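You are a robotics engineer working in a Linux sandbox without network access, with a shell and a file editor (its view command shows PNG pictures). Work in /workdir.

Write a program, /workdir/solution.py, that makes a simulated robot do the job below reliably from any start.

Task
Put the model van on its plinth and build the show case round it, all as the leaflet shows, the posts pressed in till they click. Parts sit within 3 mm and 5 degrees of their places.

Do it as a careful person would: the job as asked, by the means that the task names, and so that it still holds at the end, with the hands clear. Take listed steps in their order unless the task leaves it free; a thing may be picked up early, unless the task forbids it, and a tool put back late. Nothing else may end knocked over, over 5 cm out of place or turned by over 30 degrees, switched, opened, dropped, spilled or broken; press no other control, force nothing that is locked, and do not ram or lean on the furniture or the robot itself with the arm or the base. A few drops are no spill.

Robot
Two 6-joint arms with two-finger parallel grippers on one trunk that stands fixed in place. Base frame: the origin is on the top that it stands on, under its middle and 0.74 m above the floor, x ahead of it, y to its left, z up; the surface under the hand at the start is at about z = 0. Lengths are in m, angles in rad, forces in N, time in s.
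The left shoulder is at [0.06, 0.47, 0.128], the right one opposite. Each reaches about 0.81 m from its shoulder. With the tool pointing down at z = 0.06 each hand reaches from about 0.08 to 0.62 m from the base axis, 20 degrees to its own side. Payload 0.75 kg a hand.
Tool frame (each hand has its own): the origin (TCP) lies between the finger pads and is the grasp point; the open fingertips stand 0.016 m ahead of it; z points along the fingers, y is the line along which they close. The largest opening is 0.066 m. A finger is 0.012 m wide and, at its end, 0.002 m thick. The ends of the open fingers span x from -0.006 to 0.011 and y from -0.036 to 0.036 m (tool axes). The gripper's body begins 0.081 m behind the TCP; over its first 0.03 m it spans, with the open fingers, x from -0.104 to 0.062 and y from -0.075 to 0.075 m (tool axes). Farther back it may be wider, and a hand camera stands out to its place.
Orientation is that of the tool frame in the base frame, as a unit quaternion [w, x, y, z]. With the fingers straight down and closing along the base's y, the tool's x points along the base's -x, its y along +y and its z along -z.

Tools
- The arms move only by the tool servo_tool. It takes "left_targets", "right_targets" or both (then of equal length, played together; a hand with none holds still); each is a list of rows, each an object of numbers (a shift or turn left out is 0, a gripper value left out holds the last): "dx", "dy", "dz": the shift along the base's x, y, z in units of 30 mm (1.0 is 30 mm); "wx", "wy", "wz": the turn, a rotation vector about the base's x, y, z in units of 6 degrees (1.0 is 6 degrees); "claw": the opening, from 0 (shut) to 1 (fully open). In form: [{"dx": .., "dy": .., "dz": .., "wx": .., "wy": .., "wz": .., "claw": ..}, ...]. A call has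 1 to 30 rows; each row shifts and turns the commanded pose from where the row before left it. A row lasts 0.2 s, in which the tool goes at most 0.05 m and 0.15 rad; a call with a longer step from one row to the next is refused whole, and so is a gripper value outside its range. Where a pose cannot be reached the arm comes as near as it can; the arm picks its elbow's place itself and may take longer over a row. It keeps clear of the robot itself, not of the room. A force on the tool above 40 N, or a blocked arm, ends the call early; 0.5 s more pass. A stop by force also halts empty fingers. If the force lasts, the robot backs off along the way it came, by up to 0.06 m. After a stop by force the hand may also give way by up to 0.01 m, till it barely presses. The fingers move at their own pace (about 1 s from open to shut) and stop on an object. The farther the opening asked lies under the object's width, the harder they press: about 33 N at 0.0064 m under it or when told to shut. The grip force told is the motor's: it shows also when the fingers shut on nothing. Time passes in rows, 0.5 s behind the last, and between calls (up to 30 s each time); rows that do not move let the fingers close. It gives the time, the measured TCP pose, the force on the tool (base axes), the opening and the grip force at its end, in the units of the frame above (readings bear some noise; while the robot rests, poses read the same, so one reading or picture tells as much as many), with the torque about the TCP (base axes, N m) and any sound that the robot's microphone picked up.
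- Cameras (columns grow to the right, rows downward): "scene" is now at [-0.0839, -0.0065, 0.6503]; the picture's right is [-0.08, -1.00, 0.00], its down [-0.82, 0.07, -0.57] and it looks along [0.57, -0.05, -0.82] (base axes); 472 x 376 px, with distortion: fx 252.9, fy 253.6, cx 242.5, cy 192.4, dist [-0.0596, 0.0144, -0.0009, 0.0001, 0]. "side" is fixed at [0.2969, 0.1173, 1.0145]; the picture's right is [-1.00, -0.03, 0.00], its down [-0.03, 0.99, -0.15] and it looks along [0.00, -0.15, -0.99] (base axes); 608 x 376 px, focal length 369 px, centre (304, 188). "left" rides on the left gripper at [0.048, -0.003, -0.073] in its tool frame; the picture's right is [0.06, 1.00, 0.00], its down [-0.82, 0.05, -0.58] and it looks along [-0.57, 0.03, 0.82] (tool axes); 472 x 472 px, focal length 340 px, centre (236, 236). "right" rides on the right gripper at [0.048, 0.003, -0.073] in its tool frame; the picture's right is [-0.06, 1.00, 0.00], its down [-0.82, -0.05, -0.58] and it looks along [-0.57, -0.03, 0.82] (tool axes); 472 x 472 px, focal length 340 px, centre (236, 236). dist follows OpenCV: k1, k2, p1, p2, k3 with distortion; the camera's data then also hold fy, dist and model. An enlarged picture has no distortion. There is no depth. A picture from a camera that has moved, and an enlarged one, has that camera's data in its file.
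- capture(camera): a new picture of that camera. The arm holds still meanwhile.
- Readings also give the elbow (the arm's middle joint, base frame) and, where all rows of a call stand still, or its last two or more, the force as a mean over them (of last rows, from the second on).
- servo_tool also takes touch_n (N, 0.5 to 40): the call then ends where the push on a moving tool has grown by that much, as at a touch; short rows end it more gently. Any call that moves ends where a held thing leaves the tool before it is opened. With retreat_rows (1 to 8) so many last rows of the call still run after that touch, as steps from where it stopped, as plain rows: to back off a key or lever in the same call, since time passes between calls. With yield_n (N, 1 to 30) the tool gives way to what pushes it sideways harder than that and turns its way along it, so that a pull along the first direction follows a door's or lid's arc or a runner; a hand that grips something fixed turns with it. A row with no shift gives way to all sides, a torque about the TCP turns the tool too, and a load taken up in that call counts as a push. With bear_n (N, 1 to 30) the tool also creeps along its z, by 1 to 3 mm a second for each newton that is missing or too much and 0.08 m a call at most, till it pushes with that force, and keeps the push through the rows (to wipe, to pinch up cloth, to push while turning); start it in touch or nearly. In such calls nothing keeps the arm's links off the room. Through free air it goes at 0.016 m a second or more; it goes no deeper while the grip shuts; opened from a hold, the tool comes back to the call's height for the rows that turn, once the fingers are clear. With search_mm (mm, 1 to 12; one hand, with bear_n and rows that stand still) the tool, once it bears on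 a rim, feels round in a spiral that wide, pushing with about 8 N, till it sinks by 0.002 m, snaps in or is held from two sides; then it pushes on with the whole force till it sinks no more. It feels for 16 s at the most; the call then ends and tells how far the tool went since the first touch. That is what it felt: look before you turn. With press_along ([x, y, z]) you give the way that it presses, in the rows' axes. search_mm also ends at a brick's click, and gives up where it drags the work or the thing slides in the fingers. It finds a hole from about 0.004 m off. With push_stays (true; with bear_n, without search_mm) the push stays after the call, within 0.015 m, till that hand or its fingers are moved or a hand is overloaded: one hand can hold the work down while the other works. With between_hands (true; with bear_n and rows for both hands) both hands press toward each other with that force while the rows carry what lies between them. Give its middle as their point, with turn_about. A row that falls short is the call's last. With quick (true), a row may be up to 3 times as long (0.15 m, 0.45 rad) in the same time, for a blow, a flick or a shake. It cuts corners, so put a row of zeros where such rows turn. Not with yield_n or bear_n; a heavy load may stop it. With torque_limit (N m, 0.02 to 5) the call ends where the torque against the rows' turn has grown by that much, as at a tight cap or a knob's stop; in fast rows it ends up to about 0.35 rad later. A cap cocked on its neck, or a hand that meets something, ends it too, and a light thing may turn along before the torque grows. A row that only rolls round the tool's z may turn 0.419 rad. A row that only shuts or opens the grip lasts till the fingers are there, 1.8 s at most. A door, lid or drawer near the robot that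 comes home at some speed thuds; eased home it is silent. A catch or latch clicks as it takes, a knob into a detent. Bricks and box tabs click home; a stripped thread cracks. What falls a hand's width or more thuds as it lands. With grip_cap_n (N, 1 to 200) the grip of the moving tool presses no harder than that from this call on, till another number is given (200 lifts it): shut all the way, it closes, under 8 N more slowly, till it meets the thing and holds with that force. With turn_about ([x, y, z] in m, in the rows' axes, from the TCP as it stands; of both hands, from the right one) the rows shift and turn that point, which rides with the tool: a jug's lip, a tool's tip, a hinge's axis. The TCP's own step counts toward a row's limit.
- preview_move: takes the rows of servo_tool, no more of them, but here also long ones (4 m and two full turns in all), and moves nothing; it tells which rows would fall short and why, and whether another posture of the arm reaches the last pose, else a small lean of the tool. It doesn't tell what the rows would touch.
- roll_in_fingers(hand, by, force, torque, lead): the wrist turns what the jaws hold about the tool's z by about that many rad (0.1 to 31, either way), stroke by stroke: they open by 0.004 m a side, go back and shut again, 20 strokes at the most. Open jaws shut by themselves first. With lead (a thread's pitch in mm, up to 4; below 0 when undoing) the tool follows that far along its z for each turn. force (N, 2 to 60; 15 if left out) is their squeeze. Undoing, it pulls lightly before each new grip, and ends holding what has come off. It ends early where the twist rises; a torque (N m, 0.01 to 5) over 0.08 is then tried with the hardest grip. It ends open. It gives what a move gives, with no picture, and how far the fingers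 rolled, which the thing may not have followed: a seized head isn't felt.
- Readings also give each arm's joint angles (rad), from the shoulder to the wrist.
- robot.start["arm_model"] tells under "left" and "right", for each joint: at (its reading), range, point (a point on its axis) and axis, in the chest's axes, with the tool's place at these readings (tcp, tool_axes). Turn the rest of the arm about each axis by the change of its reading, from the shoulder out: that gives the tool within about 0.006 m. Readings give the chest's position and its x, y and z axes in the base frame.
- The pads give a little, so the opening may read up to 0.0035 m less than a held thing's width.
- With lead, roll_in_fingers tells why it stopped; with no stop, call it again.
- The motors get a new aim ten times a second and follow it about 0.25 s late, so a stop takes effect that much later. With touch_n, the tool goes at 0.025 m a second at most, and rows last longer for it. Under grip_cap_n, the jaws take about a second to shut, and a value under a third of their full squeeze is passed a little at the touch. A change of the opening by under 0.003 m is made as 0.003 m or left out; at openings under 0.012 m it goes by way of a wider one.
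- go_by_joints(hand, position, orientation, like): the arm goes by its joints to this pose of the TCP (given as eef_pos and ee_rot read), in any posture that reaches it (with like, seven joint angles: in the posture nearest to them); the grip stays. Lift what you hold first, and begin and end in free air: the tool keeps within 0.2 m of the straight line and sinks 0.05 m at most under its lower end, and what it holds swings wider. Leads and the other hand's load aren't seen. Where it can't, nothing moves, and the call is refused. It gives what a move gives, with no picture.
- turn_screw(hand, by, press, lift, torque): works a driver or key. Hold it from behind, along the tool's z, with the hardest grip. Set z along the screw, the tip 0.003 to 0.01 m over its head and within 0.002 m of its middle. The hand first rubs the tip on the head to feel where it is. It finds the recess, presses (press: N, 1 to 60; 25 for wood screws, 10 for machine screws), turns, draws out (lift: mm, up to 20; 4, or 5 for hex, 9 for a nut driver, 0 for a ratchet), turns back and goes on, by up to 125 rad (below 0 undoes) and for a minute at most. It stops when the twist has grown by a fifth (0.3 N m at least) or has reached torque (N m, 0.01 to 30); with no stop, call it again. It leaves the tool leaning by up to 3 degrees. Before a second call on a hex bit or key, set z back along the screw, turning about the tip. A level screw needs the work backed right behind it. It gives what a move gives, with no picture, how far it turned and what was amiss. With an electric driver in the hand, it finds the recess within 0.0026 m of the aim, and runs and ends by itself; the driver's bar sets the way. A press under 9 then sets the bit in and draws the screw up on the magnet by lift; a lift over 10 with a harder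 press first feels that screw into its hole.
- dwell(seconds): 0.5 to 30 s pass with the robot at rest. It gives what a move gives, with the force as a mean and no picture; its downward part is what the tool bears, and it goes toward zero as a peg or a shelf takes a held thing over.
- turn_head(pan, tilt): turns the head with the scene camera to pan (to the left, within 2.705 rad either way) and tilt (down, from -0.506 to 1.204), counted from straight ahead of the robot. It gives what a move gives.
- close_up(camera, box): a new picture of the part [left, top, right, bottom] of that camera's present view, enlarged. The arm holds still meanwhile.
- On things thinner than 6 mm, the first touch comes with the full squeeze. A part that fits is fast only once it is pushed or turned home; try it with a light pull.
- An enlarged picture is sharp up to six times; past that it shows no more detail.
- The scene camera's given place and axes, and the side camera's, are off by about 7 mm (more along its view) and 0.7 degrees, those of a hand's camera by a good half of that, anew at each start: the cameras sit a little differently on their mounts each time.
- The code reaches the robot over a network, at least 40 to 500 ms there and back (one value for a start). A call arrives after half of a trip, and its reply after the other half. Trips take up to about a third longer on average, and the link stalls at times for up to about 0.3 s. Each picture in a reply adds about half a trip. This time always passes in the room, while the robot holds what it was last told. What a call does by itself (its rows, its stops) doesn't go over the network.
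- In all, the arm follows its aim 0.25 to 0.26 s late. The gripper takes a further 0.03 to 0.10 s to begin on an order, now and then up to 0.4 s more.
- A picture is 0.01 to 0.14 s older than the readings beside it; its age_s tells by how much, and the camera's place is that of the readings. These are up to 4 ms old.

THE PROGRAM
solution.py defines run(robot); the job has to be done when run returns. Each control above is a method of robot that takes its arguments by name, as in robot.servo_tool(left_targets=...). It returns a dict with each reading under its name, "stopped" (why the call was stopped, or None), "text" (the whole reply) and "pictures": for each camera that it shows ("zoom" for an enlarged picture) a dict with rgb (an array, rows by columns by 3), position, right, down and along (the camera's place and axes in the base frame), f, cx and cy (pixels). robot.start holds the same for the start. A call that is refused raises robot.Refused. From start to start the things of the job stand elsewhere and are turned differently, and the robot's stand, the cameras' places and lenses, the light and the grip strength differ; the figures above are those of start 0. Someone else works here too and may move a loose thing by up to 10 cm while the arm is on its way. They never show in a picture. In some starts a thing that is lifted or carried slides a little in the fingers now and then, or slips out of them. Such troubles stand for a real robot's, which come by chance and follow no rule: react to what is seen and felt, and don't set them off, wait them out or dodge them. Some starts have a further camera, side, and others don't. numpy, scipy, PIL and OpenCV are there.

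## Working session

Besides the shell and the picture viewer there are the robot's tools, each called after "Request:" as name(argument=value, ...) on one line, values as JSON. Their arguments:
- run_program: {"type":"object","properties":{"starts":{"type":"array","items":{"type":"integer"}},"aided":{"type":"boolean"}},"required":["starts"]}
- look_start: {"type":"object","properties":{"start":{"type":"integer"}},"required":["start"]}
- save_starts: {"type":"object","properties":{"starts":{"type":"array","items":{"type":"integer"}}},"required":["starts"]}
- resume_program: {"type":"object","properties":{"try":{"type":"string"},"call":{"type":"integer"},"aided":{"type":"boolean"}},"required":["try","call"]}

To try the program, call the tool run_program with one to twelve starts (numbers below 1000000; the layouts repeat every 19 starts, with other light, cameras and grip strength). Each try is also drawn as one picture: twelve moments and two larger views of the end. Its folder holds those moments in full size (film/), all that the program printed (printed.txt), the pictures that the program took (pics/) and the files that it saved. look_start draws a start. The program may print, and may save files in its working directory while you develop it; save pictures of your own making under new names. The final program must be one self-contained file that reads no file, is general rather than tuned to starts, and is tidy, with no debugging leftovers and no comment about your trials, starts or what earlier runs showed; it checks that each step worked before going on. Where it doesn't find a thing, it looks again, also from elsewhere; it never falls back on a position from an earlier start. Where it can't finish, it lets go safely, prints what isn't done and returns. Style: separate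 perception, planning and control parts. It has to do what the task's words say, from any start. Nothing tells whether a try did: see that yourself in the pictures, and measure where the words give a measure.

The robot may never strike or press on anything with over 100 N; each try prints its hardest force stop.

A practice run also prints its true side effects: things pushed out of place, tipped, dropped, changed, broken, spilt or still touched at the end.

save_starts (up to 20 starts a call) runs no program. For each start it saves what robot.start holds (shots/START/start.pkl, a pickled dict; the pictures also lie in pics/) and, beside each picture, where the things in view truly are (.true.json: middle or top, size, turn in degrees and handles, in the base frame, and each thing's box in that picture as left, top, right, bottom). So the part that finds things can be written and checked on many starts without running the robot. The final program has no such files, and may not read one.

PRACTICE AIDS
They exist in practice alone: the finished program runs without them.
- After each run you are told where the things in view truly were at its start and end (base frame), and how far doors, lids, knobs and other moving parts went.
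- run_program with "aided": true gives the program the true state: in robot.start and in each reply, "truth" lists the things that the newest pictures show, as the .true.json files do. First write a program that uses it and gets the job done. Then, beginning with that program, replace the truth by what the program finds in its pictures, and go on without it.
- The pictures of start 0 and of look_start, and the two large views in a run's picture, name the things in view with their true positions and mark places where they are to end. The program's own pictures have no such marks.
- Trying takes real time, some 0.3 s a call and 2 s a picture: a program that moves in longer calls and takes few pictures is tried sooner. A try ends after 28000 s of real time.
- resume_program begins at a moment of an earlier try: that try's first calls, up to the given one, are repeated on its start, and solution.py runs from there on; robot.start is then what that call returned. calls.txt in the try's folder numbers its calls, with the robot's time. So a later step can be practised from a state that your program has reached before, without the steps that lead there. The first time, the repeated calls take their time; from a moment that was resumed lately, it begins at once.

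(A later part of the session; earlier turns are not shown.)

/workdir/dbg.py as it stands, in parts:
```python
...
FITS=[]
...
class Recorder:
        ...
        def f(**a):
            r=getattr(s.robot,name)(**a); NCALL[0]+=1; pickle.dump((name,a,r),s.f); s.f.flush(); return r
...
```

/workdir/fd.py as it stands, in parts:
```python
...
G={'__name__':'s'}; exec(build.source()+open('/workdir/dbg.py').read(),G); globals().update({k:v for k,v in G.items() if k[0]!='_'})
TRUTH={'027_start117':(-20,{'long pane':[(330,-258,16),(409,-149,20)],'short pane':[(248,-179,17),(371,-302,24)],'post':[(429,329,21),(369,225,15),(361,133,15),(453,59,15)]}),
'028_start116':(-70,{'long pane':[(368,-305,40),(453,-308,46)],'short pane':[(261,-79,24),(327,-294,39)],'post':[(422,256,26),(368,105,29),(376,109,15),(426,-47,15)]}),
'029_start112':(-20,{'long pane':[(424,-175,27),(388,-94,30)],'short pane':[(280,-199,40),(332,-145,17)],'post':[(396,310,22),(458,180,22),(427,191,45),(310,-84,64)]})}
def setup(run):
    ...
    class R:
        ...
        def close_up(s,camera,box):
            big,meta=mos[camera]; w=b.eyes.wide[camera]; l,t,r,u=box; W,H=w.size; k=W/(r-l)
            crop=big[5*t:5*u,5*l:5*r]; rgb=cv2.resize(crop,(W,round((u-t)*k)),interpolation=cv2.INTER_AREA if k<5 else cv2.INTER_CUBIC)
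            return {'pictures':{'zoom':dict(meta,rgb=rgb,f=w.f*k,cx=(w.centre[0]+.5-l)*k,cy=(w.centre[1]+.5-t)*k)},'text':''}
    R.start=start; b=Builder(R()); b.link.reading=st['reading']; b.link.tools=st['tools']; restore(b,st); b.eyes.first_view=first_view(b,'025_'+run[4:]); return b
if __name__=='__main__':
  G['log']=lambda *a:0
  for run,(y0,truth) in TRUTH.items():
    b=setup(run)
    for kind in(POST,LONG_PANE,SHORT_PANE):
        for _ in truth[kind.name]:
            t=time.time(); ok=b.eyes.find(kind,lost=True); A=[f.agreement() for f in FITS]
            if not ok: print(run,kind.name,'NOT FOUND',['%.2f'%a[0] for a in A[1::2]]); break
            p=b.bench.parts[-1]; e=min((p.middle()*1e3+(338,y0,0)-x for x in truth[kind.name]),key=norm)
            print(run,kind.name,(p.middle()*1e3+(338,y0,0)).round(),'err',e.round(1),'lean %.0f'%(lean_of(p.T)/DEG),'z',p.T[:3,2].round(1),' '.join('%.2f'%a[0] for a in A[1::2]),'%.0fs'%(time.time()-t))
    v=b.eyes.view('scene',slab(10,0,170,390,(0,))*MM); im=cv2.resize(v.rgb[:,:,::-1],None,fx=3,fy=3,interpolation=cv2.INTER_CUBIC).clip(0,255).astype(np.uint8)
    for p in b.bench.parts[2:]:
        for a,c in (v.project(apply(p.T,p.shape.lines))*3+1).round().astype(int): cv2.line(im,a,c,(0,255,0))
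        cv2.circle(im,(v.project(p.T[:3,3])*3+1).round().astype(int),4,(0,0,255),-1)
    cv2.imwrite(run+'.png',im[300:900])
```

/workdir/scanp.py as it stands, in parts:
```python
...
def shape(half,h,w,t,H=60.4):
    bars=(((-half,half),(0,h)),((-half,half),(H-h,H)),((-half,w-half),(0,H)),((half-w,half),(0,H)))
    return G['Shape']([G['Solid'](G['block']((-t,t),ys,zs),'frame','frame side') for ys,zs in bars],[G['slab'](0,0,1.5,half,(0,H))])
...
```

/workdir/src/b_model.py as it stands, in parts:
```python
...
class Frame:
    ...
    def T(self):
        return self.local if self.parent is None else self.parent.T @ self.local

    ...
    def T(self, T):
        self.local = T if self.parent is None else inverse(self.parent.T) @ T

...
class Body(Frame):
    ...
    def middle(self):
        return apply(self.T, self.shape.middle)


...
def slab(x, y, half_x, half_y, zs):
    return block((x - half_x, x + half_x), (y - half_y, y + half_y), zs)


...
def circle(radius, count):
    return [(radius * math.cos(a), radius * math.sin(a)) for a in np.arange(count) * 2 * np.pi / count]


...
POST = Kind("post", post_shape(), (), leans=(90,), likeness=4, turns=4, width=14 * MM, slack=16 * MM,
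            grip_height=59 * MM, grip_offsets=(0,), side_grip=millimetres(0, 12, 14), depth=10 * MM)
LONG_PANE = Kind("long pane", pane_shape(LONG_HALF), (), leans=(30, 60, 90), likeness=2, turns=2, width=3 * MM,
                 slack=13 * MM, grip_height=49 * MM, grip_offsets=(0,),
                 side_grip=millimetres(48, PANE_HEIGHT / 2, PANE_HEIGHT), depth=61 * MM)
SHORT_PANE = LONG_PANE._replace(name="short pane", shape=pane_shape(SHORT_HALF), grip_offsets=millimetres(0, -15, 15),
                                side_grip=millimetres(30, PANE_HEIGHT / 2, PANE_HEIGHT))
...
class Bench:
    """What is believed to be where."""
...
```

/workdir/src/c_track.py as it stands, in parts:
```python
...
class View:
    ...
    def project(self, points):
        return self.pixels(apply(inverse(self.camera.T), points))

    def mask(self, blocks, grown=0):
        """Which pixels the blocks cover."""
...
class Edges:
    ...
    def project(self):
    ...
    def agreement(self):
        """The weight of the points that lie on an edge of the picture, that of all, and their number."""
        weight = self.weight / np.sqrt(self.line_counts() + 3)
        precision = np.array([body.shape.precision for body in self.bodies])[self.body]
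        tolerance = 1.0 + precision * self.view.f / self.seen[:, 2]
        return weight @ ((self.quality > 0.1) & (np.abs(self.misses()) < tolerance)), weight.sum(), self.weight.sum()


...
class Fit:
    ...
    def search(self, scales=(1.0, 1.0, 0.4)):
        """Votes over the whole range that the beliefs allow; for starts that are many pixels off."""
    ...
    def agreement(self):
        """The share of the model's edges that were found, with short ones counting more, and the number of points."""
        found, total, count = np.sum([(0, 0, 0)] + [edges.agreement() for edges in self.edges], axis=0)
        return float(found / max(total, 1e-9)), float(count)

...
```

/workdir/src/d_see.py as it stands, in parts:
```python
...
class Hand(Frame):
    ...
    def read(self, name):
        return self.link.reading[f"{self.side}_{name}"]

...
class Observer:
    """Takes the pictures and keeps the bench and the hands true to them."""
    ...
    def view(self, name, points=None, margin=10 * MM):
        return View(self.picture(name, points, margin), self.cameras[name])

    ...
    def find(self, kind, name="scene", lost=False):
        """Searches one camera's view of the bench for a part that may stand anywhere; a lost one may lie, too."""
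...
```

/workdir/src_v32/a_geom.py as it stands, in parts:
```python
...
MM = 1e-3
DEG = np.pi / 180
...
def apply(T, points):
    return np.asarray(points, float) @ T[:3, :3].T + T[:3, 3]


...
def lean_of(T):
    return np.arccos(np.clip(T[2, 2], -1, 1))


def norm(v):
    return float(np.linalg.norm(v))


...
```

```bash
cd /workdir && cat src/f_arm.py src/g_job.py
```

```text
# ======================================================================================
# Control
# ======================================================================================

ROW_UNITS = spread(30 * MM, 6 * DEG)
JOINT_STIFFNESS = np.array([55, 340, 280, 14, 55, 10])     # N m / rad
TOUCH, PRESS_STEP, PRESS_LIMIT, STOP_FORCE = 8.5, 2.5, 38.0, 40.0     # N


class Link:
    """Makes the robot's calls, and keeps the newest readings and each tool's pose as read."""

    def __init__(self, robot):
        self.robot, self.reading, self.tools, self.clicks = robot, {}, {}, 0
        self.note(robot.start)

    def note(self, reading):
        self.reading = reading
        for side in ("left", "right"):
            w, x, y, z = reading[f"{side}_ee_rot"]
            self.tools[side] = pose(reading[f"{side}_eef_pos"], Rotation.from_quat([x, y, z, w]).as_matrix())

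    def ask(self, name, **arguments):
        try:
            reply = getattr(self.robot, name)(**arguments)
        except self.robot.Refused as refusal:
            raise Trouble(f"the robot refused a call: {refusal}") from refusal
        self.clicks += bool(re.search("heard:.*(snap|click)", reply["text"]))
        return reply

    def call(self, name, **arguments):
        self.note(self.ask(name, **arguments))
        return self.reading

    def picture(self, camera, box):
        return self.ask("close_up", camera=camera, box=[int(edge) for edge in box])["pictures"]["zoom"]

    def settle(self):
        """An arm may creep on after a move; this waits for it and reads its pose anew."""
        self.call("dwell", seconds=0.6)


class Arm:
    """Moves one hand. The soft joints trail their command, so fine moves are steered by the readings."""

    def __init__(self, link, hand):
        self.link, self.hand = link, hand

    def send(self, steps, opening=None, **options):
        """Plays one row for each step of the command (a shift and a turn, base axes). Tells whether all ran."""
        rows = [dict(zip(("dx", "dy", "dz", "wx", "wy", "wz"), map(float, step / ROW_UNITS))) for step in steps]
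        if opening is not None:
            rows[0]["claw"] = float(np.clip(opening / FULL_OPENING, 0, 1))
        for chunk in np.array_split(np.array(rows), math.ceil(len(rows) / 30)):
            reply = self.link.call("servo_tool", **{f"{self.hand.side}_targets": list(chunk)}, **options)
            if reply["stopped"]:
                break
        self.hand.update()
        if "left the tool" in (reply["stopped"] or ""):
            raise Trouble("it slipped out of the fingers")
        return not reply["stopped"]

    def follow(self, path, opening=None):
        """Runs along joint angles, with a gentle start and end."""
        forward = self.hand.kinematics.forward
        poses = [forward(q) for q in path]
        way = np.r_[0, np.cumsum(list(map(effort, poses, poses[1:])))]
        share = np.linspace(0, 1, math.ceil(way[-1] / (22 * MM)) + 3)
        marks = way[-1] * (share - 0.35 * np.sin(2 * np.pi * share) / (2 * np.pi))
        poses = [forward([np.interp(mark, way, column) for column in path.T]) for mark in marks]
        if not self.send(list(map(gap, poses[1:], poses)), opening):
            raise Trouble(f"the {self.hand.side} arm was stopped on its way")

    def correction(self, goal):
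        """The step of the command that would bring the true hand to the goal."""
        return gap(self.hand.kinematics.forward(self.hand.calibration.joints(goal)), self.hand.read_pose())

    def shift(self, step, pace=10 * MM, **options):
        """Moves the command along a straight line."""
        count = max(1, math.ceil(max(norm(step[:3]), 0.22 * norm(step[3:])) / pace))
        return self.send([step / count] * count, **options)

    def reach(self, goal, sideways=1.0 * MM, upward=2.0 * MM, tries=5):
        """Goes straight to the goal, and corrects until it is within the given distances."""
        for k in range(tries):
            miss = gap(goal, self.hand.T)
            if norm(miss[:2]) < sideways and abs(miss[2]) < upward and norm(miss[3:]) < 1 * DEG:
                return True
            step = self.correction(goal)
            if k and abs(miss[2]) < upward:
                step[2] = 0
            if not self.shift(step):
                break
        return False

    def push(self):
        """The upward force on the hand, reckoned from the shoulder's torque, in which friction is steadiest."""
        kinematics = self.hand.kinematics
        lever = backed(self.hand.read_pose(), kinematics.lengths[2])[:3, 3] - kinematics.shoulder
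        torque = np.cross(lever, self.hand.read("wrist_force")) + self.hand.read("torque")
        return np.cross(lever, UP) @ torque / norm(lever[:2]) ** 2

    def steer(self, goal, down, gain, up=UP):
        """The step of the command that lowers the hand, and takes that share off its miss of the goal's plumb line."""
        plumb = self.correction(shifted(self.hand.T, -down * up))
        return plumb + gain * (self.correction(shifted(goal, (self.height(goal, up) - down) * up)) - plumb)

    def height(self, goal, up=UP):
        return (self.hand.T[:3, 3] - goal[:3, 3]) @ up

    def sink(self, goal, height, gain=0.8, up=UP):
        """Lowers the hand to a height over the goal, keeping it plumb over it. Tells whether it got there.

        Where something holds it up, the strain that has built up is taken back. The way up may be a slanted one.
        """
        strain = np.zeros(6)
        while (above := self.height(goal, up)) > height:
            if -strain[:3] @ up > (4 * MM if self.push() > TOUCH else 30 * MM):
                self.shift(-strain)
                return False
            down = np.clip((above - height) / 3, 2 * MM, 8 * MM)
            before, step = self.hand.read_pose(), self.steer(goal, down, gain, up)
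            if not self.shift(step):
                return False
            strain += step - gap(self.hand.read_pose(), before)
            if strain[:3] @ up > 0 or above - self.height(goal, up) > 0.7 * down:
                strain[:] = 0
        return True

    def rise(self, height):
        """Lifts the hand, at first in short steps, for the joints come free one by one and would swing it aside."""
        start = self.hand.T
        for _ in range(10):
            if self.height(start) > 11 * MM or not self.shift(self.steer(start, -4 * MM, 0.8)):
                break
        self.reach(raised(start, height), sideways=5 * MM, upward=8 * MM)

    def lean(self, point, force):
        """The step of the command that makes a point of the hand push straight down with more force."""
        kinematics, q = self.hand.kinematics, self.hand.joints()
        wrench = np.r_[-UP, np.cross(self.hand.T[:3, :3] @ point, -UP)] * force
        torques = kinematics.jacobian(q + self.hand.calibration.offsets(q)).T @ wrench
        return kinematics.jacobian(q) @ (torques / JOINT_STIFFNESS)

    def bear(self, goal, point, done):
        """Pushes down with a point of the hand, harder and harder and plumb over the goal, until done() holds.

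        Returns the force that it came to.
        """
        pushed = np.zeros(6)
        for _ in range(30):
            force = self.push()
            if done() or force > PRESS_LIMIT or self.height(goal) < -5 * MM:
                break
            step = self.lean(point, PRESS_STEP) + self.steer(goal, 0, 0.8)
            if not self.shift(step):
                return STOP_FORCE
            pushed += step
        self.shift(-pushed)
        return force

    def set_fingers(self, opening):
        return self.send([np.zeros(6)] * 2, opening)


ATTEMPTS = 12
BOARD_AHEAD = (0.34, 0, 0)      # roughly where the work lies, until the board is seen
CHECKPOINTS = ("front left post", "front pane", "lid")      # after these, what is built is looked over


def sits(part, place):
    """Whether a part is in its place; a post stands a little proud until it's pressed."""
    miss = gap(nearest_twin(part.kind, part.T, place.T), place.T)
    proud = 3.5 * MM if part.kind is POST else 2.2 * MM
    return norm(miss[:2]) < 2.5 * MM and abs(miss[2]) < proud and norm(miss[3:]) < 4 * DEG


class Builder:
    """Carries out the leaflet's steps, and checks each."""

    def __init__(self, robot):
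        self.link, self.bench = Link(robot), Bench()
        self.hands = [Hand(self.link, side) for side in ("left", "right")]
        self.arms = {hand: Arm(self.link, hand) for hand in self.hands}
        self.eyes, self.planner = Observer(self.link, self.bench, self.hands), Planner(self.bench, self.hands)
        self.transfer = None    # the one under way

    def other(self, hand):
        return self.hands[1 - self.hands.index(hand)]

    def survey(self):
        """Takes the hands out of the way and finds everything."""
        for hand, arm in self.arms.items():
            aside = shifted(self.planner.vantage(hand), BOARD_AHEAD)
            corners = [hand.kinematics.solve(T) for T in (hand.read_pose(), raised(hand.read_pose(), 30 * MM), aside)]
            arm.follow(joint_path(hand.kinematics, corners, 12 * MM))
        for pan, tilt in ((0, 0.9), (0.15, 1.0), (-0.15, 0.8)):
            self.link.call("turn_head", pan=pan, tilt=tilt)
            self.link.call("dwell", seconds=1.5)
            if self.eyes.find_board():
                break
        else:
            raise Trouble("the board wasn't found")
        self.eyes.find_leaflet()
        for kind in (VAN, LID):
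            self.eyes.find(kind)
        for hand in self.hands:
            self.eyes.find_fingers(hand)
            self.eyes.look([hand])

    def build(self):
        """Always takes the leaflet's first step that isn't done; after trouble it first looks at everything again."""
        attempts, troubled = collections.Counter(), False
        while place := self.bench.next_place():
            attempts[place] += 1
            if attempts[place] > ATTEMPTS:
                raise Trouble(f"the {place.name} couldn't be set")
            try:
                if troubled:
                    self.recover()
                else:
                    self.advance(place)
                troubled = False
            except Trouble as trouble:
                print(f"{place.name}: {trouble}; looking again")
                troubled = True

    def advance(self, place):
        if place.part is None:
            self.install(place)
        if place.part and not place.done():
            self.press(place)
        if place.done() and place.name in CHECKPOINTS:
            self.audit()

    def install(self, place):
        if not (self.transfer or self.claim(place)):
            if not self.bench.loose(place.kind):
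                self.search(place.kind)
            self.transfer = self.planner.step(self.bench.loose(place.kind), place)
            self.pick(self.transfer)
        if self.transfer and self.transfer.taker:
            self.hand_over(self.transfer, place)
        if transfer := self.transfer:
            clicks = self.link.clicks
            self.put(transfer, transfer.goal, place.kind.depth)
            self.release(transfer, transfer.goal)
            if transfer.goal.parent is self.bench.plinth and not self.claim(place):
                raise Trouble("it doesn't sit right")
            self.transfer, place.clicked = None, self.link.clicks > clicks

    def claim(self, place):
        """Counts a part that sits in the place as set."""
        for part in self.bench.loose(place.kind):
            if sits(part, place):
                part.attach(self.bench.plinth)
                part.installed, place.part = True, part
        return place.part is not None

    def audit(self):
        """Looks at all that has been set; what has left its place is to be set again."""
        for hand in self.hands:
            self.park(hand)
        lid = self.bench.places[-1]
        for place in [lid] if lid.part else self.bench.places:
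            part = place.part
            if part and not (place.kind is POST and place.clicked):
                if not any(self.eyes.look(hands, part, True, [nearest_twin(part.kind, place.T, part.T)])
                           and sits(part, place) for hands in (self.hands, self.hands[::-1])):
                    part.installed, place.part = False, None

    def search(self, kind):
        """Looks for a missing part with each camera, and then with the hands' cameras from other places."""
        if any(self.eyes.find(kind, name, lost=True) for name in ("scene", "left", "right")):
            return
        for hand in self.hands:
            for T in self.planner.lookouts(hand):
                self.travel(hand, T, FULL_OPENING)
                self.eyes.look([hand])
                if self.eyes.find(kind, hand.side, lost=True):
                    return
            self.park(hand)
        raise Trouble(f"no {kind.name} is in sight")

    def recover(self):
        """Clears the view and looks at everything again. A part that is still in the hand gets one more go."""
        if transfer := self.transfer:
            hand, part = transfer.hand, transfer.part
            transfer.setbacks += 1
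            self.planner.failed.append(transfer)
            if hand.holds(part) and transfer.setbacks == 1 and self.planner.still_works(transfer):
                self.bring_back(transfer)
                return self.inspect(hand, part)
        self.withdraw()
        found = not transfer or self.eyes.look(self.hands, part, True, [transfer.start.T, transfer.goal.T])
        self.transfer = None
        if not found:
            self.bench.parts.remove(part)
            self.search(part.kind)
        self.audit()

    def withdraw(self):
        """Puts back what a hand still holds, and takes the hands clear."""
        if transfer := self.transfer:
            if transfer.hand.holds(transfer.part):
                self.put_back(transfer)
            transfer.part.attach(None)
        for hand, arm in self.arms.items():
            if not self.parked(hand):
                arm.set_fingers(max(hand.read("opening"), transfer.opening if transfer else 0))
                arm.rise(40 * MM)
                self.park(hand)

    def bring_back(self, transfer):
        self.draw_out(transfer, transfer.goal, transfer.part.kind.depth)
        seat = transfer.start.T @ inverse(transfer.part.local)
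        self.travel(transfer.hand, raised(seat, RACK_DEPTH + HOVER), load=transfer.part)

    def put_back(self, transfer):
        """Lowers the part to where it came from, or failing that sets it down where it is."""
        try:
            self.bring_back(transfer)
            self.put(transfer, transfer.start, RACK_DEPTH)
        except Trouble:
            height = transfer.part.corners()[:, 2].min() - MAT_TOP * MM
            self.arms[transfer.hand].sink(raised(transfer.hand.T, -height), 1 * MM)

    def travel(self, hand, goal, opening=None, load=None):
        width = hand.read("opening") if opening is None else opening
        self.arms[hand].follow(self.planner.route(hand.update(), goal, width, load), opening)

    def parked(self, hand):
        return effort(hand.update().T, self.planner.vantage(hand)) < 45 * MM

    def park(self, hand):
        if not self.parked(hand):
            self.travel(hand, self.planner.vantage(hand), FULL_OPENING)

    def inspect(self, hand, part, guesses=()):
        """Looks at a part near the plinth with all cameras."""
        if part.parent is hand and not hand.holds(part):
            raise Trouble("it slipped out of the fingers")
        if not self.eyes.look([hand, self.other(hand)], part, True, guesses):
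            raise Trouble("it is lost from sight")

    def pick(self, transfer):
        self.park(self.other(transfer.hand))
        self.grasp(transfer)
        self.arms[transfer.hand].rise(LIFT)

    def grasp(self, transfer):
        """Brings the fingers round the part by sight, and shuts them. A fallen part is taken as low as they get."""
        hand, part, take, arm = transfer.hand, transfer.part, transfer.take, self.arms[transfer.hand]
        up = -(part.T @ take)[:3, 2] if transfer.taker else part.T[:3, 2] if part.parent in self.hands else UP

        def sight():
            if not (self.eyes.look([hand], part) or self.eyes.look([hand, self.other(hand)], part, True)):
                raise Trouble("it isn't where it was")

        self.travel(hand, shifted(backed(part.T @ take), 15 * MM * up), transfer.opening)
        sight()
        arm.reach(shifted(part.T @ take, 36 * MM * up), sideways=2 * MM, upward=6 * MM)
        sight()
        arm.sink(part.T @ take, (-6 if transfer.taker else 1) * MM, up=up)
        if arm.height(part.T @ take, up) > 5 * MM:
            raise Trouble("the fingers met something")
        arm.set_fingers(0)
        if not hand.feels(part.kind.width_in(transfer.grip)):
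            raise Trouble("it wasn't gripped")
        part.attach(hand)
        part.grip = transfer.grip
        part.local = part.between_pads()

    def hand_over(self, giver, place):
        """Holds a fallen part out, for the other hand to take it by its usual grip."""
        hand, part = giver.hand, giver.part
        self.travel(hand, giver.goal.T @ inverse(part.local), load=part)
        self.inspect(hand, part)
        taker = self.planner.takeover(giver, place)
        leaver = taker
        try:
            self.grasp(taker)
            self.transfer, leaver = taker, giver
        finally:
            arm = self.arms[leaver.hand]
            arm.set_fingers(leaver.opening)
            arm.reach(backed(leaver.hand.T), sideways=10 * MM, upward=15 * MM)
            self.park(leaver.hand)

    def put(self, transfer, goal, depth):
        """Lowers the part into its place stage by stage; where it catches, it's drawn out for another go."""
        hand, part, arm = transfer.hand, transfer.part, self.arms[transfer.hand]

        def seat():
            return goal.T @ inverse(part.local)

        def lowered(height, gain):
            arm.sink(seat(), height, gain)
            self.inspect(hand, part)
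            miss = gap(part.T, goal.T)
            if height > depth:
                return norm(miss[:2]) < 4.5 * MM
            return (norm(miss[:2]) < 3 * MM and norm(miss[3:]) < 3.5 * DEG
                    and miss[2] < height + np.clip(depth / 3, 1.8 * MM, 6 * MM))

        stages = [(depth + 5 * MM, 0.8)] + [(depth - 9 * MM, 0.8)] * (depth > 20 * MM)
        stages.append((3 * MM if part.kind is POST else 0.7 * MM, 0.6))
        self.travel(hand, raised(seat(), depth + HOVER), load=part)
        for _ in range(3):
            self.inspect(hand, part)
            if goal is transfer.goal and not self.planner.still_works(transfer):
                raise Trouble("it has slid too far in the fingers")
            arm.reach(raised(seat(), depth + HOVER), sideways=2 * MM, upward=6 * MM)
            if all(lowered(*stage) for stage in stages):
                return
            self.draw_out(transfer, goal, depth)
        raise Trouble("it won't go in")

    def draw_out(self, transfer, goal, depth):
        height = goal.T[2, 3] + depth + HOVER - transfer.part.corners()[:, 2].min()
        if height > 5 * MM:
            self.arms[transfer.hand].rise(height)

    def release(self, transfer, goal):
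        transfer.part.attach(None)
        self.arms[transfer.hand].set_fingers(transfer.opening)
        self.arms[transfer.hand].rise(40 * MM)
        self.inspect(transfer.hand, transfer.part, [goal.T])

    def press(self, place):
        """Bears on the post's top with the shut fingertips, harder and harder, until it clicks."""
        post, clicks = place.part, self.link.clicks
        hand, T = self.planner.press(post)
        arm = self.arms[hand]
        self.park(self.other(hand))
        self.travel(hand, raised(T, 30 * MM), 0)
        for height in (8 * MM, -8 * MM):
            self.inspect(hand, post)
            arm.sink(T, height)
        top = apply(inverse(T) @ post.T, (0, 0, POST_HEIGHT * MM))
        force = arm.bear(T, top, lambda: self.link.clicks > clicks)
        place.clicked = self.link.clicks > clicks
        arm.rise(25 * MM)
        self.inspect(hand, post)
        if force > PRESS_LIMIT and sits(post, place) and gap(post.T, place.T)[2] < 0.8 * MM:
            place.clicked = True    # it is home and yields no further, so its click went unheard


def run(robot):
    builder = Builder(robot)
    try:
        builder.survey()
        builder.build()
    except Trouble as trouble:
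        print(f"Giving up: {trouble}.")
        with contextlib.suppress(Trouble):
            builder.withdraw()
    left = [place.name for place in builder.bench.places if not place.done()]
    print(f"Not done: {', '.join(left)}." if left else "The show case is built.")
```

```bash
cd /workdir && sed -i 's/rgb=cv2.resize(crop,(W,round((u-t)\*k)),/rgb=cv2.resize(crop,(W,H),/' fd.py && time python fd.py
```

```text
027_start117 post NOT FOUND ['0.31', '0.45', '0.40', '0.30', '0.23', '0.17', '0.22', '0.46', '0.26', '0.24', '0.25', '0.21']
027_start117 long pane [ 330. -258.   16.] err [ 0.2 -0.4 -0.3] lean 77 z [1.  0.  0.2] 0.80 0.21 0.79 0.32 0.39 0.45 0.79 0.25 0.33 0.39 0.45 0.42 9s
027_start117 long pane NOT FOUND ['0.16', '0.11', '0.08', '0.17', '0.26', '0.34', '0.28', '0.35', '0.47', '0.43', '0.56', '0.52']
027_start117 short pane [ 248. -179.   17.] err [ 0.3 -0.4  0.1] lean 77 z [ 1.  -0.2  0.2] 0.74 0.56 0.11 0.12 0.22 0.38 0.67 0.75 0.56 0.26 0.28 0.28 8s
027_start117 short pane NOT FOUND ['0.19', '0.13', '0.13', '0.05', '0.08', '0.40', '0.12', '0.13', '0.50', '0.23', '0.31', '0.32']
028_start116 post NOT FOUND ['0.18', '0.15', '0.30', '0.35', '0.37', '0.22', '0.27', '0.37', '0.28', '0.26', '0.34', '0.24']
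028_start116 long pane [ 368. -306.   40.] err [-0.3 -0.6 -0.3] lean 0 z [-0.  0.  1.] 0.25 0.47 0.26 0.27 0.31 0.30 0.32 0.33 0.86 0.78 0.49 0.45 8s
028_start116 long pane [ 453. -309.   45.] err [ 0.2 -0.6 -0.7] lean 4 z [0.  0.1 1. ] 0.62 0.27 0.55 0.30 0.28 0.34 0.31 0.32 0.33 0.76 0.52 0.40 8s
028_start116 short pane [263. -81.  24.] err [ 2.2 -1.7 -0. ] lean 87 z [0.2 1.  0.1] 0.63 0.13 0.62 0.47 0.42 0.37 0.38 0.23 0.49 0.27 0.41 0.22 10s
028_start116 short pane NOT FOUND ['0.30', '0.33', '0.40', '0.40', '0.19', '0.33', '0.19', '0.20', '0.49', '0.22', '0.41', '0.28']
029_start112 post [428. 190.  44.] err [ 1.2 -0.6 -0.5] lean 1 z [ 0. -0.  1.] 0.40 0.27 0.23 0.29 0.26 0.83 0.27 0.34 0.23 0.38 0.28 0.22 9s
029_start112 post NOT FOUND ['0.36', '0.51', '0.34', '0.34', '0.23', '0.26', '0.24', '0.38', '0.41', '0.45', '0.35', '0.12']
029_start112 long pane [388. -95.  29.] err [ 0.1 -1.  -0.7] lean 90 z [1. 0. 0.] 0.91 2s
029_start112 long pane [ 443. -245.   19.] err [ 18.7 -69.8  -7.9] lean 22 z [-0.4 -0.   0.9] 0.27 0.30 0.32 0.33 0.30 0.31 0.35 0.32 0.38 0.62 0.25 0.29 8s
029_start112 short pane [ 333. -146.   17.] err [ 1.1 -0.7 -0.5] lean 75 z [-0.   1.   0.3] 0.16 0.73 0.36 0.36 0.33 0.21 0.45 0.44 0.70 0.29 0.31 0.33 9s
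029_start112 short pane [ 281. -199.   39.] err [ 0.8 -0.4 -1.1] lean 1 z [-0. -0.  1.] 0.31 0.44 0.36 0.37 0.36 0.44 0.31 0.40 0.77 0.28 0.25 0.31 7s
real	2m12.780s
user	3m51.635s
sys	0m1.139s
```

```bash
cd /workdir/lk && python -c "
import cv2,numpy as np
ims=[cv2.imread(f) for f in ('027_start117.png','028_start116.png','029_start112.png')]
cv2.imwrite('all.png',np.vstack([i[100:600] for i in ims]));print(ims[0].shape)"
```

```text
(600, 1416, 3)
```

View /workdir/lk/all.png

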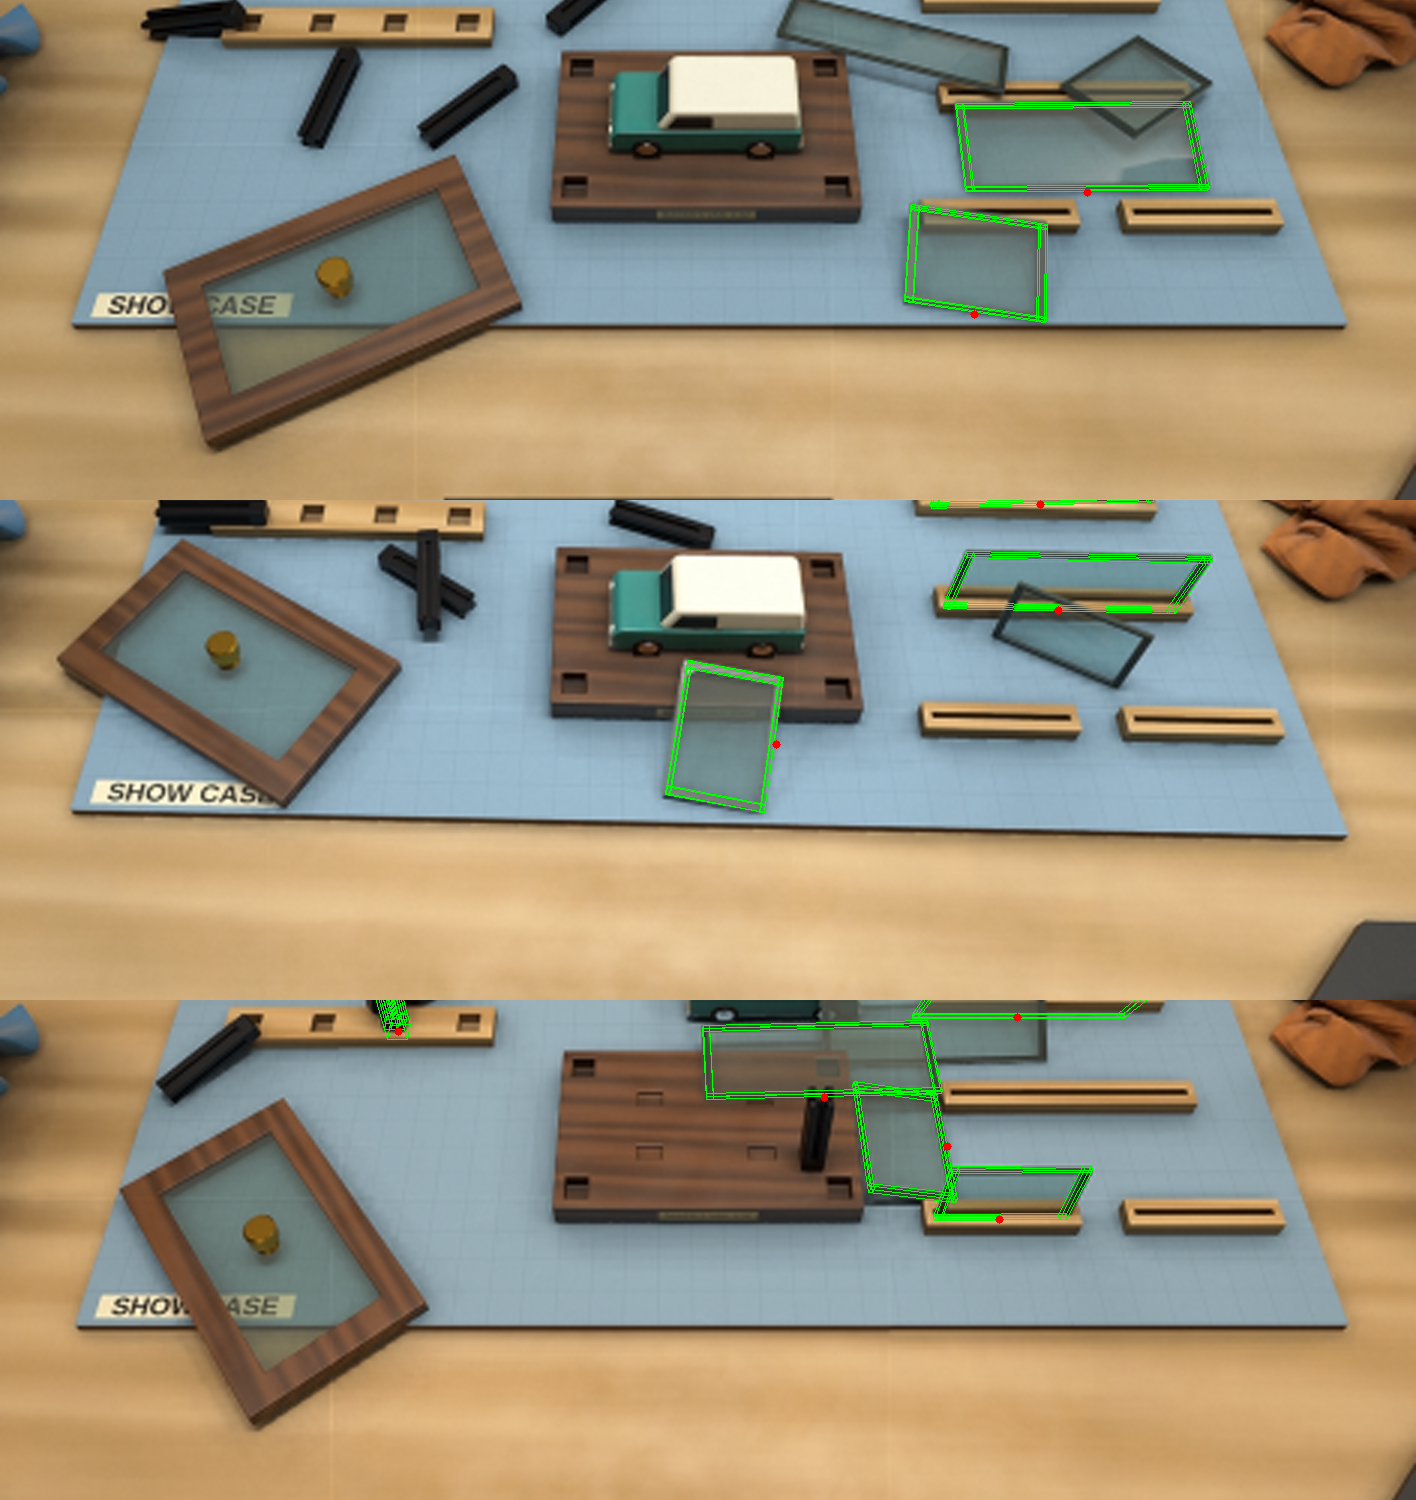

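```bash
cd /workdir && cat > /tmp/p.py <<'EOF'
s=open('/workdir/fd.py').read()
i=s.index("if __name__=='__main__':")
s=s[:i]+'''if __name__=='__main__':
  G['log']=lambda *a:0
  sv=Observer.stranger_votes; AT=[0,0]
  def masked(self,view):
      v=sv(self,view); c,r=AT; m=view.mask([slab(c[0],c[1],r,r,(c[2]-10,c[2]+30))*MM]); v['hidden'][~m]=-1; return v
  Observer.stranger_votes=masked
  for run,(y0,truth) in TRUTH.items():
    b=setup(run); got=[]
    for kind in(POST,LONG_PANE,SHORT_PANE):
        if sys.argv[1:] and not re.search(sys.argv[1],kind.name): continue
        b.bench.free_slots=lambda kind,f=Bench.free_slots:[T for T in f(b.bench,kind) if norm(T[:2,3]*1e3-AT[0][:2])<40]
        for x in truth[kind.name]:
            AT[:]=np.array(x)-(338,y0,0),{'post':40,'long pane':85,'short pane':55}[kind.name]
            t=time.time(); ok=b.eyes.find(kind,lost=True); A=[f.agreement() for f in FITS]
            if not ok: print(run,kind.name,x,'NOT FOUND',' '.join('%.2f'%a[0] for a in A[1::2])); continue
            p=b.bench.parts.pop(); got.append(p); e=p.middle()*1e3+(338,y0,0)-x
            print(run,kind.name,x,'err',e.round(1),'lean %.0f'%(lean_of(p.T)/DEG),'z',p.T[:3,2].round(1),' '.join('%.2f'%a[0] for a in A[1::2]),'%.0fs'%(time.time()-t))
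    v=b.eyes.view('scene',slab(10,0,170,390,(0,))*MM); im=cv2.resize(v.rgb[:,:,::-1],None,fx=3,fy=3,interpolation=cv2.INTER_CUBIC).clip(0,255).astype(np.uint8)
    for p in got:
        for a,c in (v.project(apply(p.T,p.shape.lines))*3+1).round().astype(int): cv2.line(im,a,c,(0,255,0))
        cv2.circle(im,(v.project(p.T[:3,3])*3+1).round().astype(int),4,(0,0,255),-1)
    cv2.imwrite(run+'.png',im[300:750])
  cv2.imwrite('all.png',np.vstack([cv2.imread(r+'.png') for r in TRUTH]))
'''
open('/workdir/fd.py','w').write(s)
EOF
python /tmp/p.py && time python fd.py
```

```text
027_start117 post (429, 329, 21) err [  6.3  -2.5 -11.1] lean 99 z [-0.   1.  -0.2] 0.69 0.37 0.48 0.46 1s
027_start117 post (369, 225, 15) err [-0.5 -0.3  0.3] lean 90 z [-1.   0.2  0. ] 0.87 0.80 1s
027_start117 post (361, 133, 15) err [ 0.3 -0.1  0.4] lean 90 z [-0.7  0.7  0. ] 0.73 1s
027_start117 post (453, 59, 15) err [ 1.  -0.2  0.5] lean 90 z [ 0.7 -0.7  0. ] 0.74 0.43 1s
027_start117 long pane (330, -258, 16) err [ 0.2 -0.4 -0.3] lean 77 z [1.  0.  0.2] 0.78 0.79 0.26 0.79 0.30 0.25 0.31 0.51 0.31 0.79 0.46 8s
027_start117 long pane (409, -149, 20) err [2.  0.3 0.3] lean 68 z [-0.9  0.3  0.4] 0.45 0.44 0.44 0.68 0.34 0.46 0.48 0.53 0.61 0.33 9s
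027_start117 short pane (248, -179, 17) err [ 0.3 -0.4  0.1] lean 77 z [ 1.  -0.2  0.2] 0.74 0.35 0.74 0.73 0.36 0.74 0.75 0.27 0.34 0.28 0.51 9s
027_start117 short pane (371, -302, 24) err [ 0.6  0.2 -0.3] lean 81 z [-0.8 -0.6  0.2] 0.32 0.31 0.43 0.29 0.21 0.50 0.89 0.45 0.46 0.89 5s
028_start116 post (422, 256, 26) err [-10.4   1.2  11.1] lean 43 z [-0.6  0.3  0.7] 0.63 0.45 0.49 0.76 0.31 0.34 0.32 0.65 2s
028_start116 post (368, 105, 29) err [  1.5   0.7 -11.5] lean 90 z [-1.  -0.1 -0. ] 0.49 0.40 0.64 0.35 0.48 0.43 0.45 0.46 0.38 0.37 6s
028_start116 post (376, 109, 15) err [-7.9 -5.4 13.2] lean 88 z [-1.  -0.1  0. ] 0.55 0.41 0.64 0.53 0.49 0.45 0.35 0.77 0.28 0.39 6s
028_start116 post (426, -47, 15) err [ 0.9 -1.  -0.5] lean 89 z [0.3 0.9 0. ] 0.84 0.33 0.39 0.53 0.26 0.36 3s
028_start116 long pane (368, -305, 40) err [-0.3 -0.6 -0.3] lean 0 z [-0.  0.  1.] 0.28 0.31 0.85 0.54 0.40 0.55 0.38 0.30 0.28 0.43 0.86 7s
028_start116 long pane (453, -308, 46) err [ 0.3 -0.6 -0.7] lean 5 z [0.  0.1 1. ] 0.77 0.50 0.59 0.79 3s
028_start116 short pane (261, -79, 24) err [ 2.2 -1.1  0. ] lean 93 z [-0.2 -1.  -0.1] 0.53 0.71 0.73 0.71 0.72 0.23 0.31 0.50 0.73 0.17 7s
028_start116 short pane (327, -294, 39) err [ 1.  -0.3 -1.3] lean 0 z [ 0. -0.  1.] 0.80 0.31 0.50 0.78 0.32 0.30 0.29 0.71 0.59 0.23 6s
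029_start112 post (396, 310, 22) err [ 1.4 -0.1 -7.4] lean 99 z [-0.7  0.7 -0.2] 0.67 0.74 0.48 0.62 0.57 0.41 2s
029_start112 post (458, 180, 22) err [-29.8  10.4  22.5] lean 1 z [ 0. -0.  1.] 0.75 0.46 0.83 0.45 0.52 0.37 0.32 0.83 5s
029_start112 post (427, 191, 45) err [ 1.2 -0.6 -0.5] lean 1 z [ 0. -0.  1.] 0.50 0.65 0.82 0.45 0.22 0.30 0.39 0.54 0.83 6s
029_start112 post (310, -84, 64) err [ 0.6  0.  -0.1] lean 1 z [ 0. -0.  1.] 0.44 0.32 0.24 0.50 0.56 0.50 0.51 0.36 0.41 0.84 0.67 7s
029_start112 long pane (424, -175, 27) err [ 0.2 -1.  -0.5] lean 54 z [0.8 0.  0.6] 0.27 0.81 0.28 0.32 0.81 0.32 0.80 0.21 0.81 0.31 9s
029_start112 long pane (388, -94, 30) err [ 0.1 -1.  -0.7] lean 90 z [1. 0. 0.] 0.91 3s
029_start112 short pane (280, -199, 40) err [ 0.8 -0.3 -1.5] lean 1 z [-0. -0.  1.] 0.71 0.33 0.39 0.34 0.44 0.27 0.70 0.24 0.36 0.76 0.77 7s
029_start112 short pane (332, -145, 17) err [57.3 15.  11.5] lean 90 z [1. 0. 0.] 0.69 0.33 0.32 0.40 0.50 0.26 0.69 0.54 0.26 0.23 8s
real	2m3.292s
user	3m30.597s
sys	0m1.109s
```

```bash
cd /workdir && cat ideal.py rnd.py force.py res.sh sm.sh ed.py
```

```text
"""ideal.py : the planner and the job's logic on a robot that moves perfectly and sees the truth."""
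import sys,os,pickle,build,numpy as np,json,glob,time
G={'__name__':'s'}; exec(build.source(),G); globals().update({k:v for k,v in G.items() if k[0]!='_'}); np.set_printoptions(suppress=True,precision=2,linewidth=200)
class Robot:
    Refused=KeyError
    def __init__(s,k): s.start=pickle.load(open(f'/workdir/shots/{k}/start.pkl','rb')); s.r=dict(s.start,text='',stopped=None)
    def dwell(s,seconds): return dict(s.r)
    def servo_tool(s,**a):
        for side in('left','right'):
            for row in a.get(side+'_targets',()):
                w,x,y,z=s.r[side+'_ee_rot']; T=nudged(pose(s.r[side+'_eef_pos'],Rotation.from_quat([x,y,z,w]).as_matrix()),np.array([row[k] for k in('dx','dy','dz','wx','wy','wz')])*ROW_UNITS)
                s.r[side+'_eef_pos']=T[:3,3]; s.r[side+'_ee_rot']=np.roll(Rotation.from_matrix(T[:3,:3]).as_quat(),1)
                if 'claw' in row: s.r[side+'_opening']=row['claw']*0.066
        return dict(s.r)
ROUTES=[]
_route=Planner.route
def route(self,hand,goal,opening,load=None,*a,**k):
    path=_route(self,hand,goal,opening,load,*a,**k)
    obs=np.concatenate([self.obstacles(load)]+[b.bulk() for o in self.hands if o is not hand for b in o.bodies()]); rooms=[]
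    for q in path:
        T=hand.calibration.hand(q); bulk=hand_bulk(T,opening)
        rooms.append(clearance(bulk if load is None else np.concatenate([bulk,load.bulk(T@load.local)]),obs))
    ROUTES.append((min(rooms),rooms[0],rooms[-1],hand.side,load and load.name,max(hand.calibration.hand(q)[2,3] for q in path),max(map(posture_cost,path)))); return path
Planner.route=route
Observer.look=lambda self,hands,*a,**k:[h.update() for h in self.hands] and True
Hand.holds=lambda self,part:part.parent is self
def bear(self,*a): self.link.clicks+=1
Arm.bear=bear
def sink(self,goal,height,gain=0): self.shift(self.correction(raised(goal,max(height,0)))); return True
Arm.sink=sink
def truth(k):
    t={}
    for f in glob.glob(f'/workdir/shots/{k}/pics/*.true.json'):
        j=json.load(open(f))
        for o in (j if isinstance(j,list) else j.get('things') or j.get('truth')): t[o['name']]=o
    return t
def make(k,van=None,lid=None,y=None,leaf=0.2):
    b=Builder(Robot(k))
    for h in b.hands: h.calibration.base=pose((-0.338,-y,0)); h.update()
    b.bench.fixtures.append(Body('leaflet',LEAFLET,pose((leaf,0,0))))
    b.bench.parts+= [Part(VAN,van),Part(LID,lid)]
    for h in b.hands: b.arms[h].shift(b.arms[h].correction(b.planner.vantage(h)))
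    return b
def report(b,tag,t0):
    bad=[r for r in ROUTES if r[0]<min(r[1],r[2],0.012)-0.004]
    print(tag,'left:',[p.name for p in b.bench.places if not p.done()],'routes',len(ROUTES),'%.0fs'%(time.time()-t0),*['%s %s %.0f(%.0f,%.0f)'%(r[3],r[4],r[0]*1e3,r[1]*1e3,r[2]*1e3) for r in bad],flush=True); ROUTES.clear()
if __name__=='__main__':
    for tag,van,lid,y in (('7',spot(122,0,8,3*DEG),spot(-75,324,8,27*DEG),-0.07),('16',pose((0.1553,0.018,0.0055),about_y(11*DEG)),spot(-32,272,8,10*DEG),-0.02)):
        b=make(0,van,lid,y); t0=time.time()
        try: b.build()
        except Trouble as e: print(e)
        report(b,tag,t0)
from ideal import *
import contextlib,io
rng=np.random.default_rng(int(sys.argv[1]))
for n in range(int(sys.argv[2])):
    y=rng.choice([-0.07,-0.02,-0.02,0.03]); leaf=rng.uniform(0.183,0.203)
    while True:
        v=(rng.uniform(95,165),rng.uniform(-110,60),8,rng.choice([rng.uniform(-12,12),rng.uniform(-180,180)])*DEG); l=(rng.uniform(-115,-20),rng.uniform(190,330),8,rng.uniform(0,np.pi))
        if rng.random()<0.4:
            a=rng.uniform(0,6.28); d=rng.uniform(30,100)*np.array([np.cos(a),np.sin(a),0,0]); 
            if rng.random()<0.5: v=v+d
            else: l=l+d
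        b=make(0,spot(*v),spot(*l),y,leaf); van,lid=b.bench.parts[-2:]; ok=True
        for p in(van,lid):
            o=b.planner.obstacles(p); o=o[o[...,2].max(1)>0.009]; ok&=clearance(p.bulk(),o)>0.008
        if ok: break
    t0=time.time(); out=io.StringIO()
    with contextlib.redirect_stdout(out):
        try: b.build()
        except Trouble as e: print(e)
    if out.getvalue() or any(r[0]<min(r[1],r[2],0.012)-0.004 for r in ROUTES): report(b,f'{n} y{y} leaf{leaf:.3f} van{np.round(v[:2])} {v[3]/DEG:.0f} lid{np.round(l[:2])} {l[3]/DEG:.0f} '+out.getvalue()[:30].replace('\n',' '),t0)
    ROUTES.clear()
# dev: makes the first two puts of every part fail, to exercise the recovery
def forced(b,names):
    old=Builder.put; n=collections.Counter()
    def put(self,tr,goal,depth):
        if goal is tr.goal and tr.part.name in names and n[tr.part.name]<2:
            n[tr.part.name]+=1; WATCH[:]=[tr.part,goal]
            self.travel(tr.hand,raised(goal.T@inverse(tr.part.local),depth+HOVER),load=tr.part); self.inspect(tr.hand,tr.part)
            raise Trouble('forced')
        return old(self,tr,goal,depth)
    Builder.put=put
#!/bin/bash
# res.sh RUN CALL : builds a solution.py that resumes from a saved state
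cat > /tmp/res.py <<EOF
exec(open('/workdir/dbg.py').read())
def run(robot):
    b=load(recorded(robot),'$1',$2)
    ${3:-b.build()}
EOF
python build.py /tmp/res.py
#!/bin/bash
# sm.sh DIR : short summary of a try
grep -E '^(PICK|END|PRESS|TROUBLE in (pick|put|press|audit|recover|hand)|RECO|AUDIT| !!|#[0-9]+ find )' runs/$1/o.txt | sed -E 's/; the commanded pose is now the measured one//; s/ toolz.*//; s/servo_tool //' | cut -c1-${2:-130}
def sub(f,a,b):
    f='/workdir/'+f; s=open(f).read(); assert s.count(a)==1,(f,s.count(a),a); open(f,'w').write(s.replace(a,b))
def between(f,a,b,new):
    f='/workdir/'+f; s=open(f).read(); assert s.count(a)==1,(f,s.count(a),a); i=s.index(a); j=s.index(b,i+1) if b else len(s); open(f,'w').write(s[:i]+new+s[j:])
A,B,C,D,E,F,J=('src/'+n+'.py' for n in 'a_geom b_model c_track d_see e_plan f_arm g_job'.split())
```

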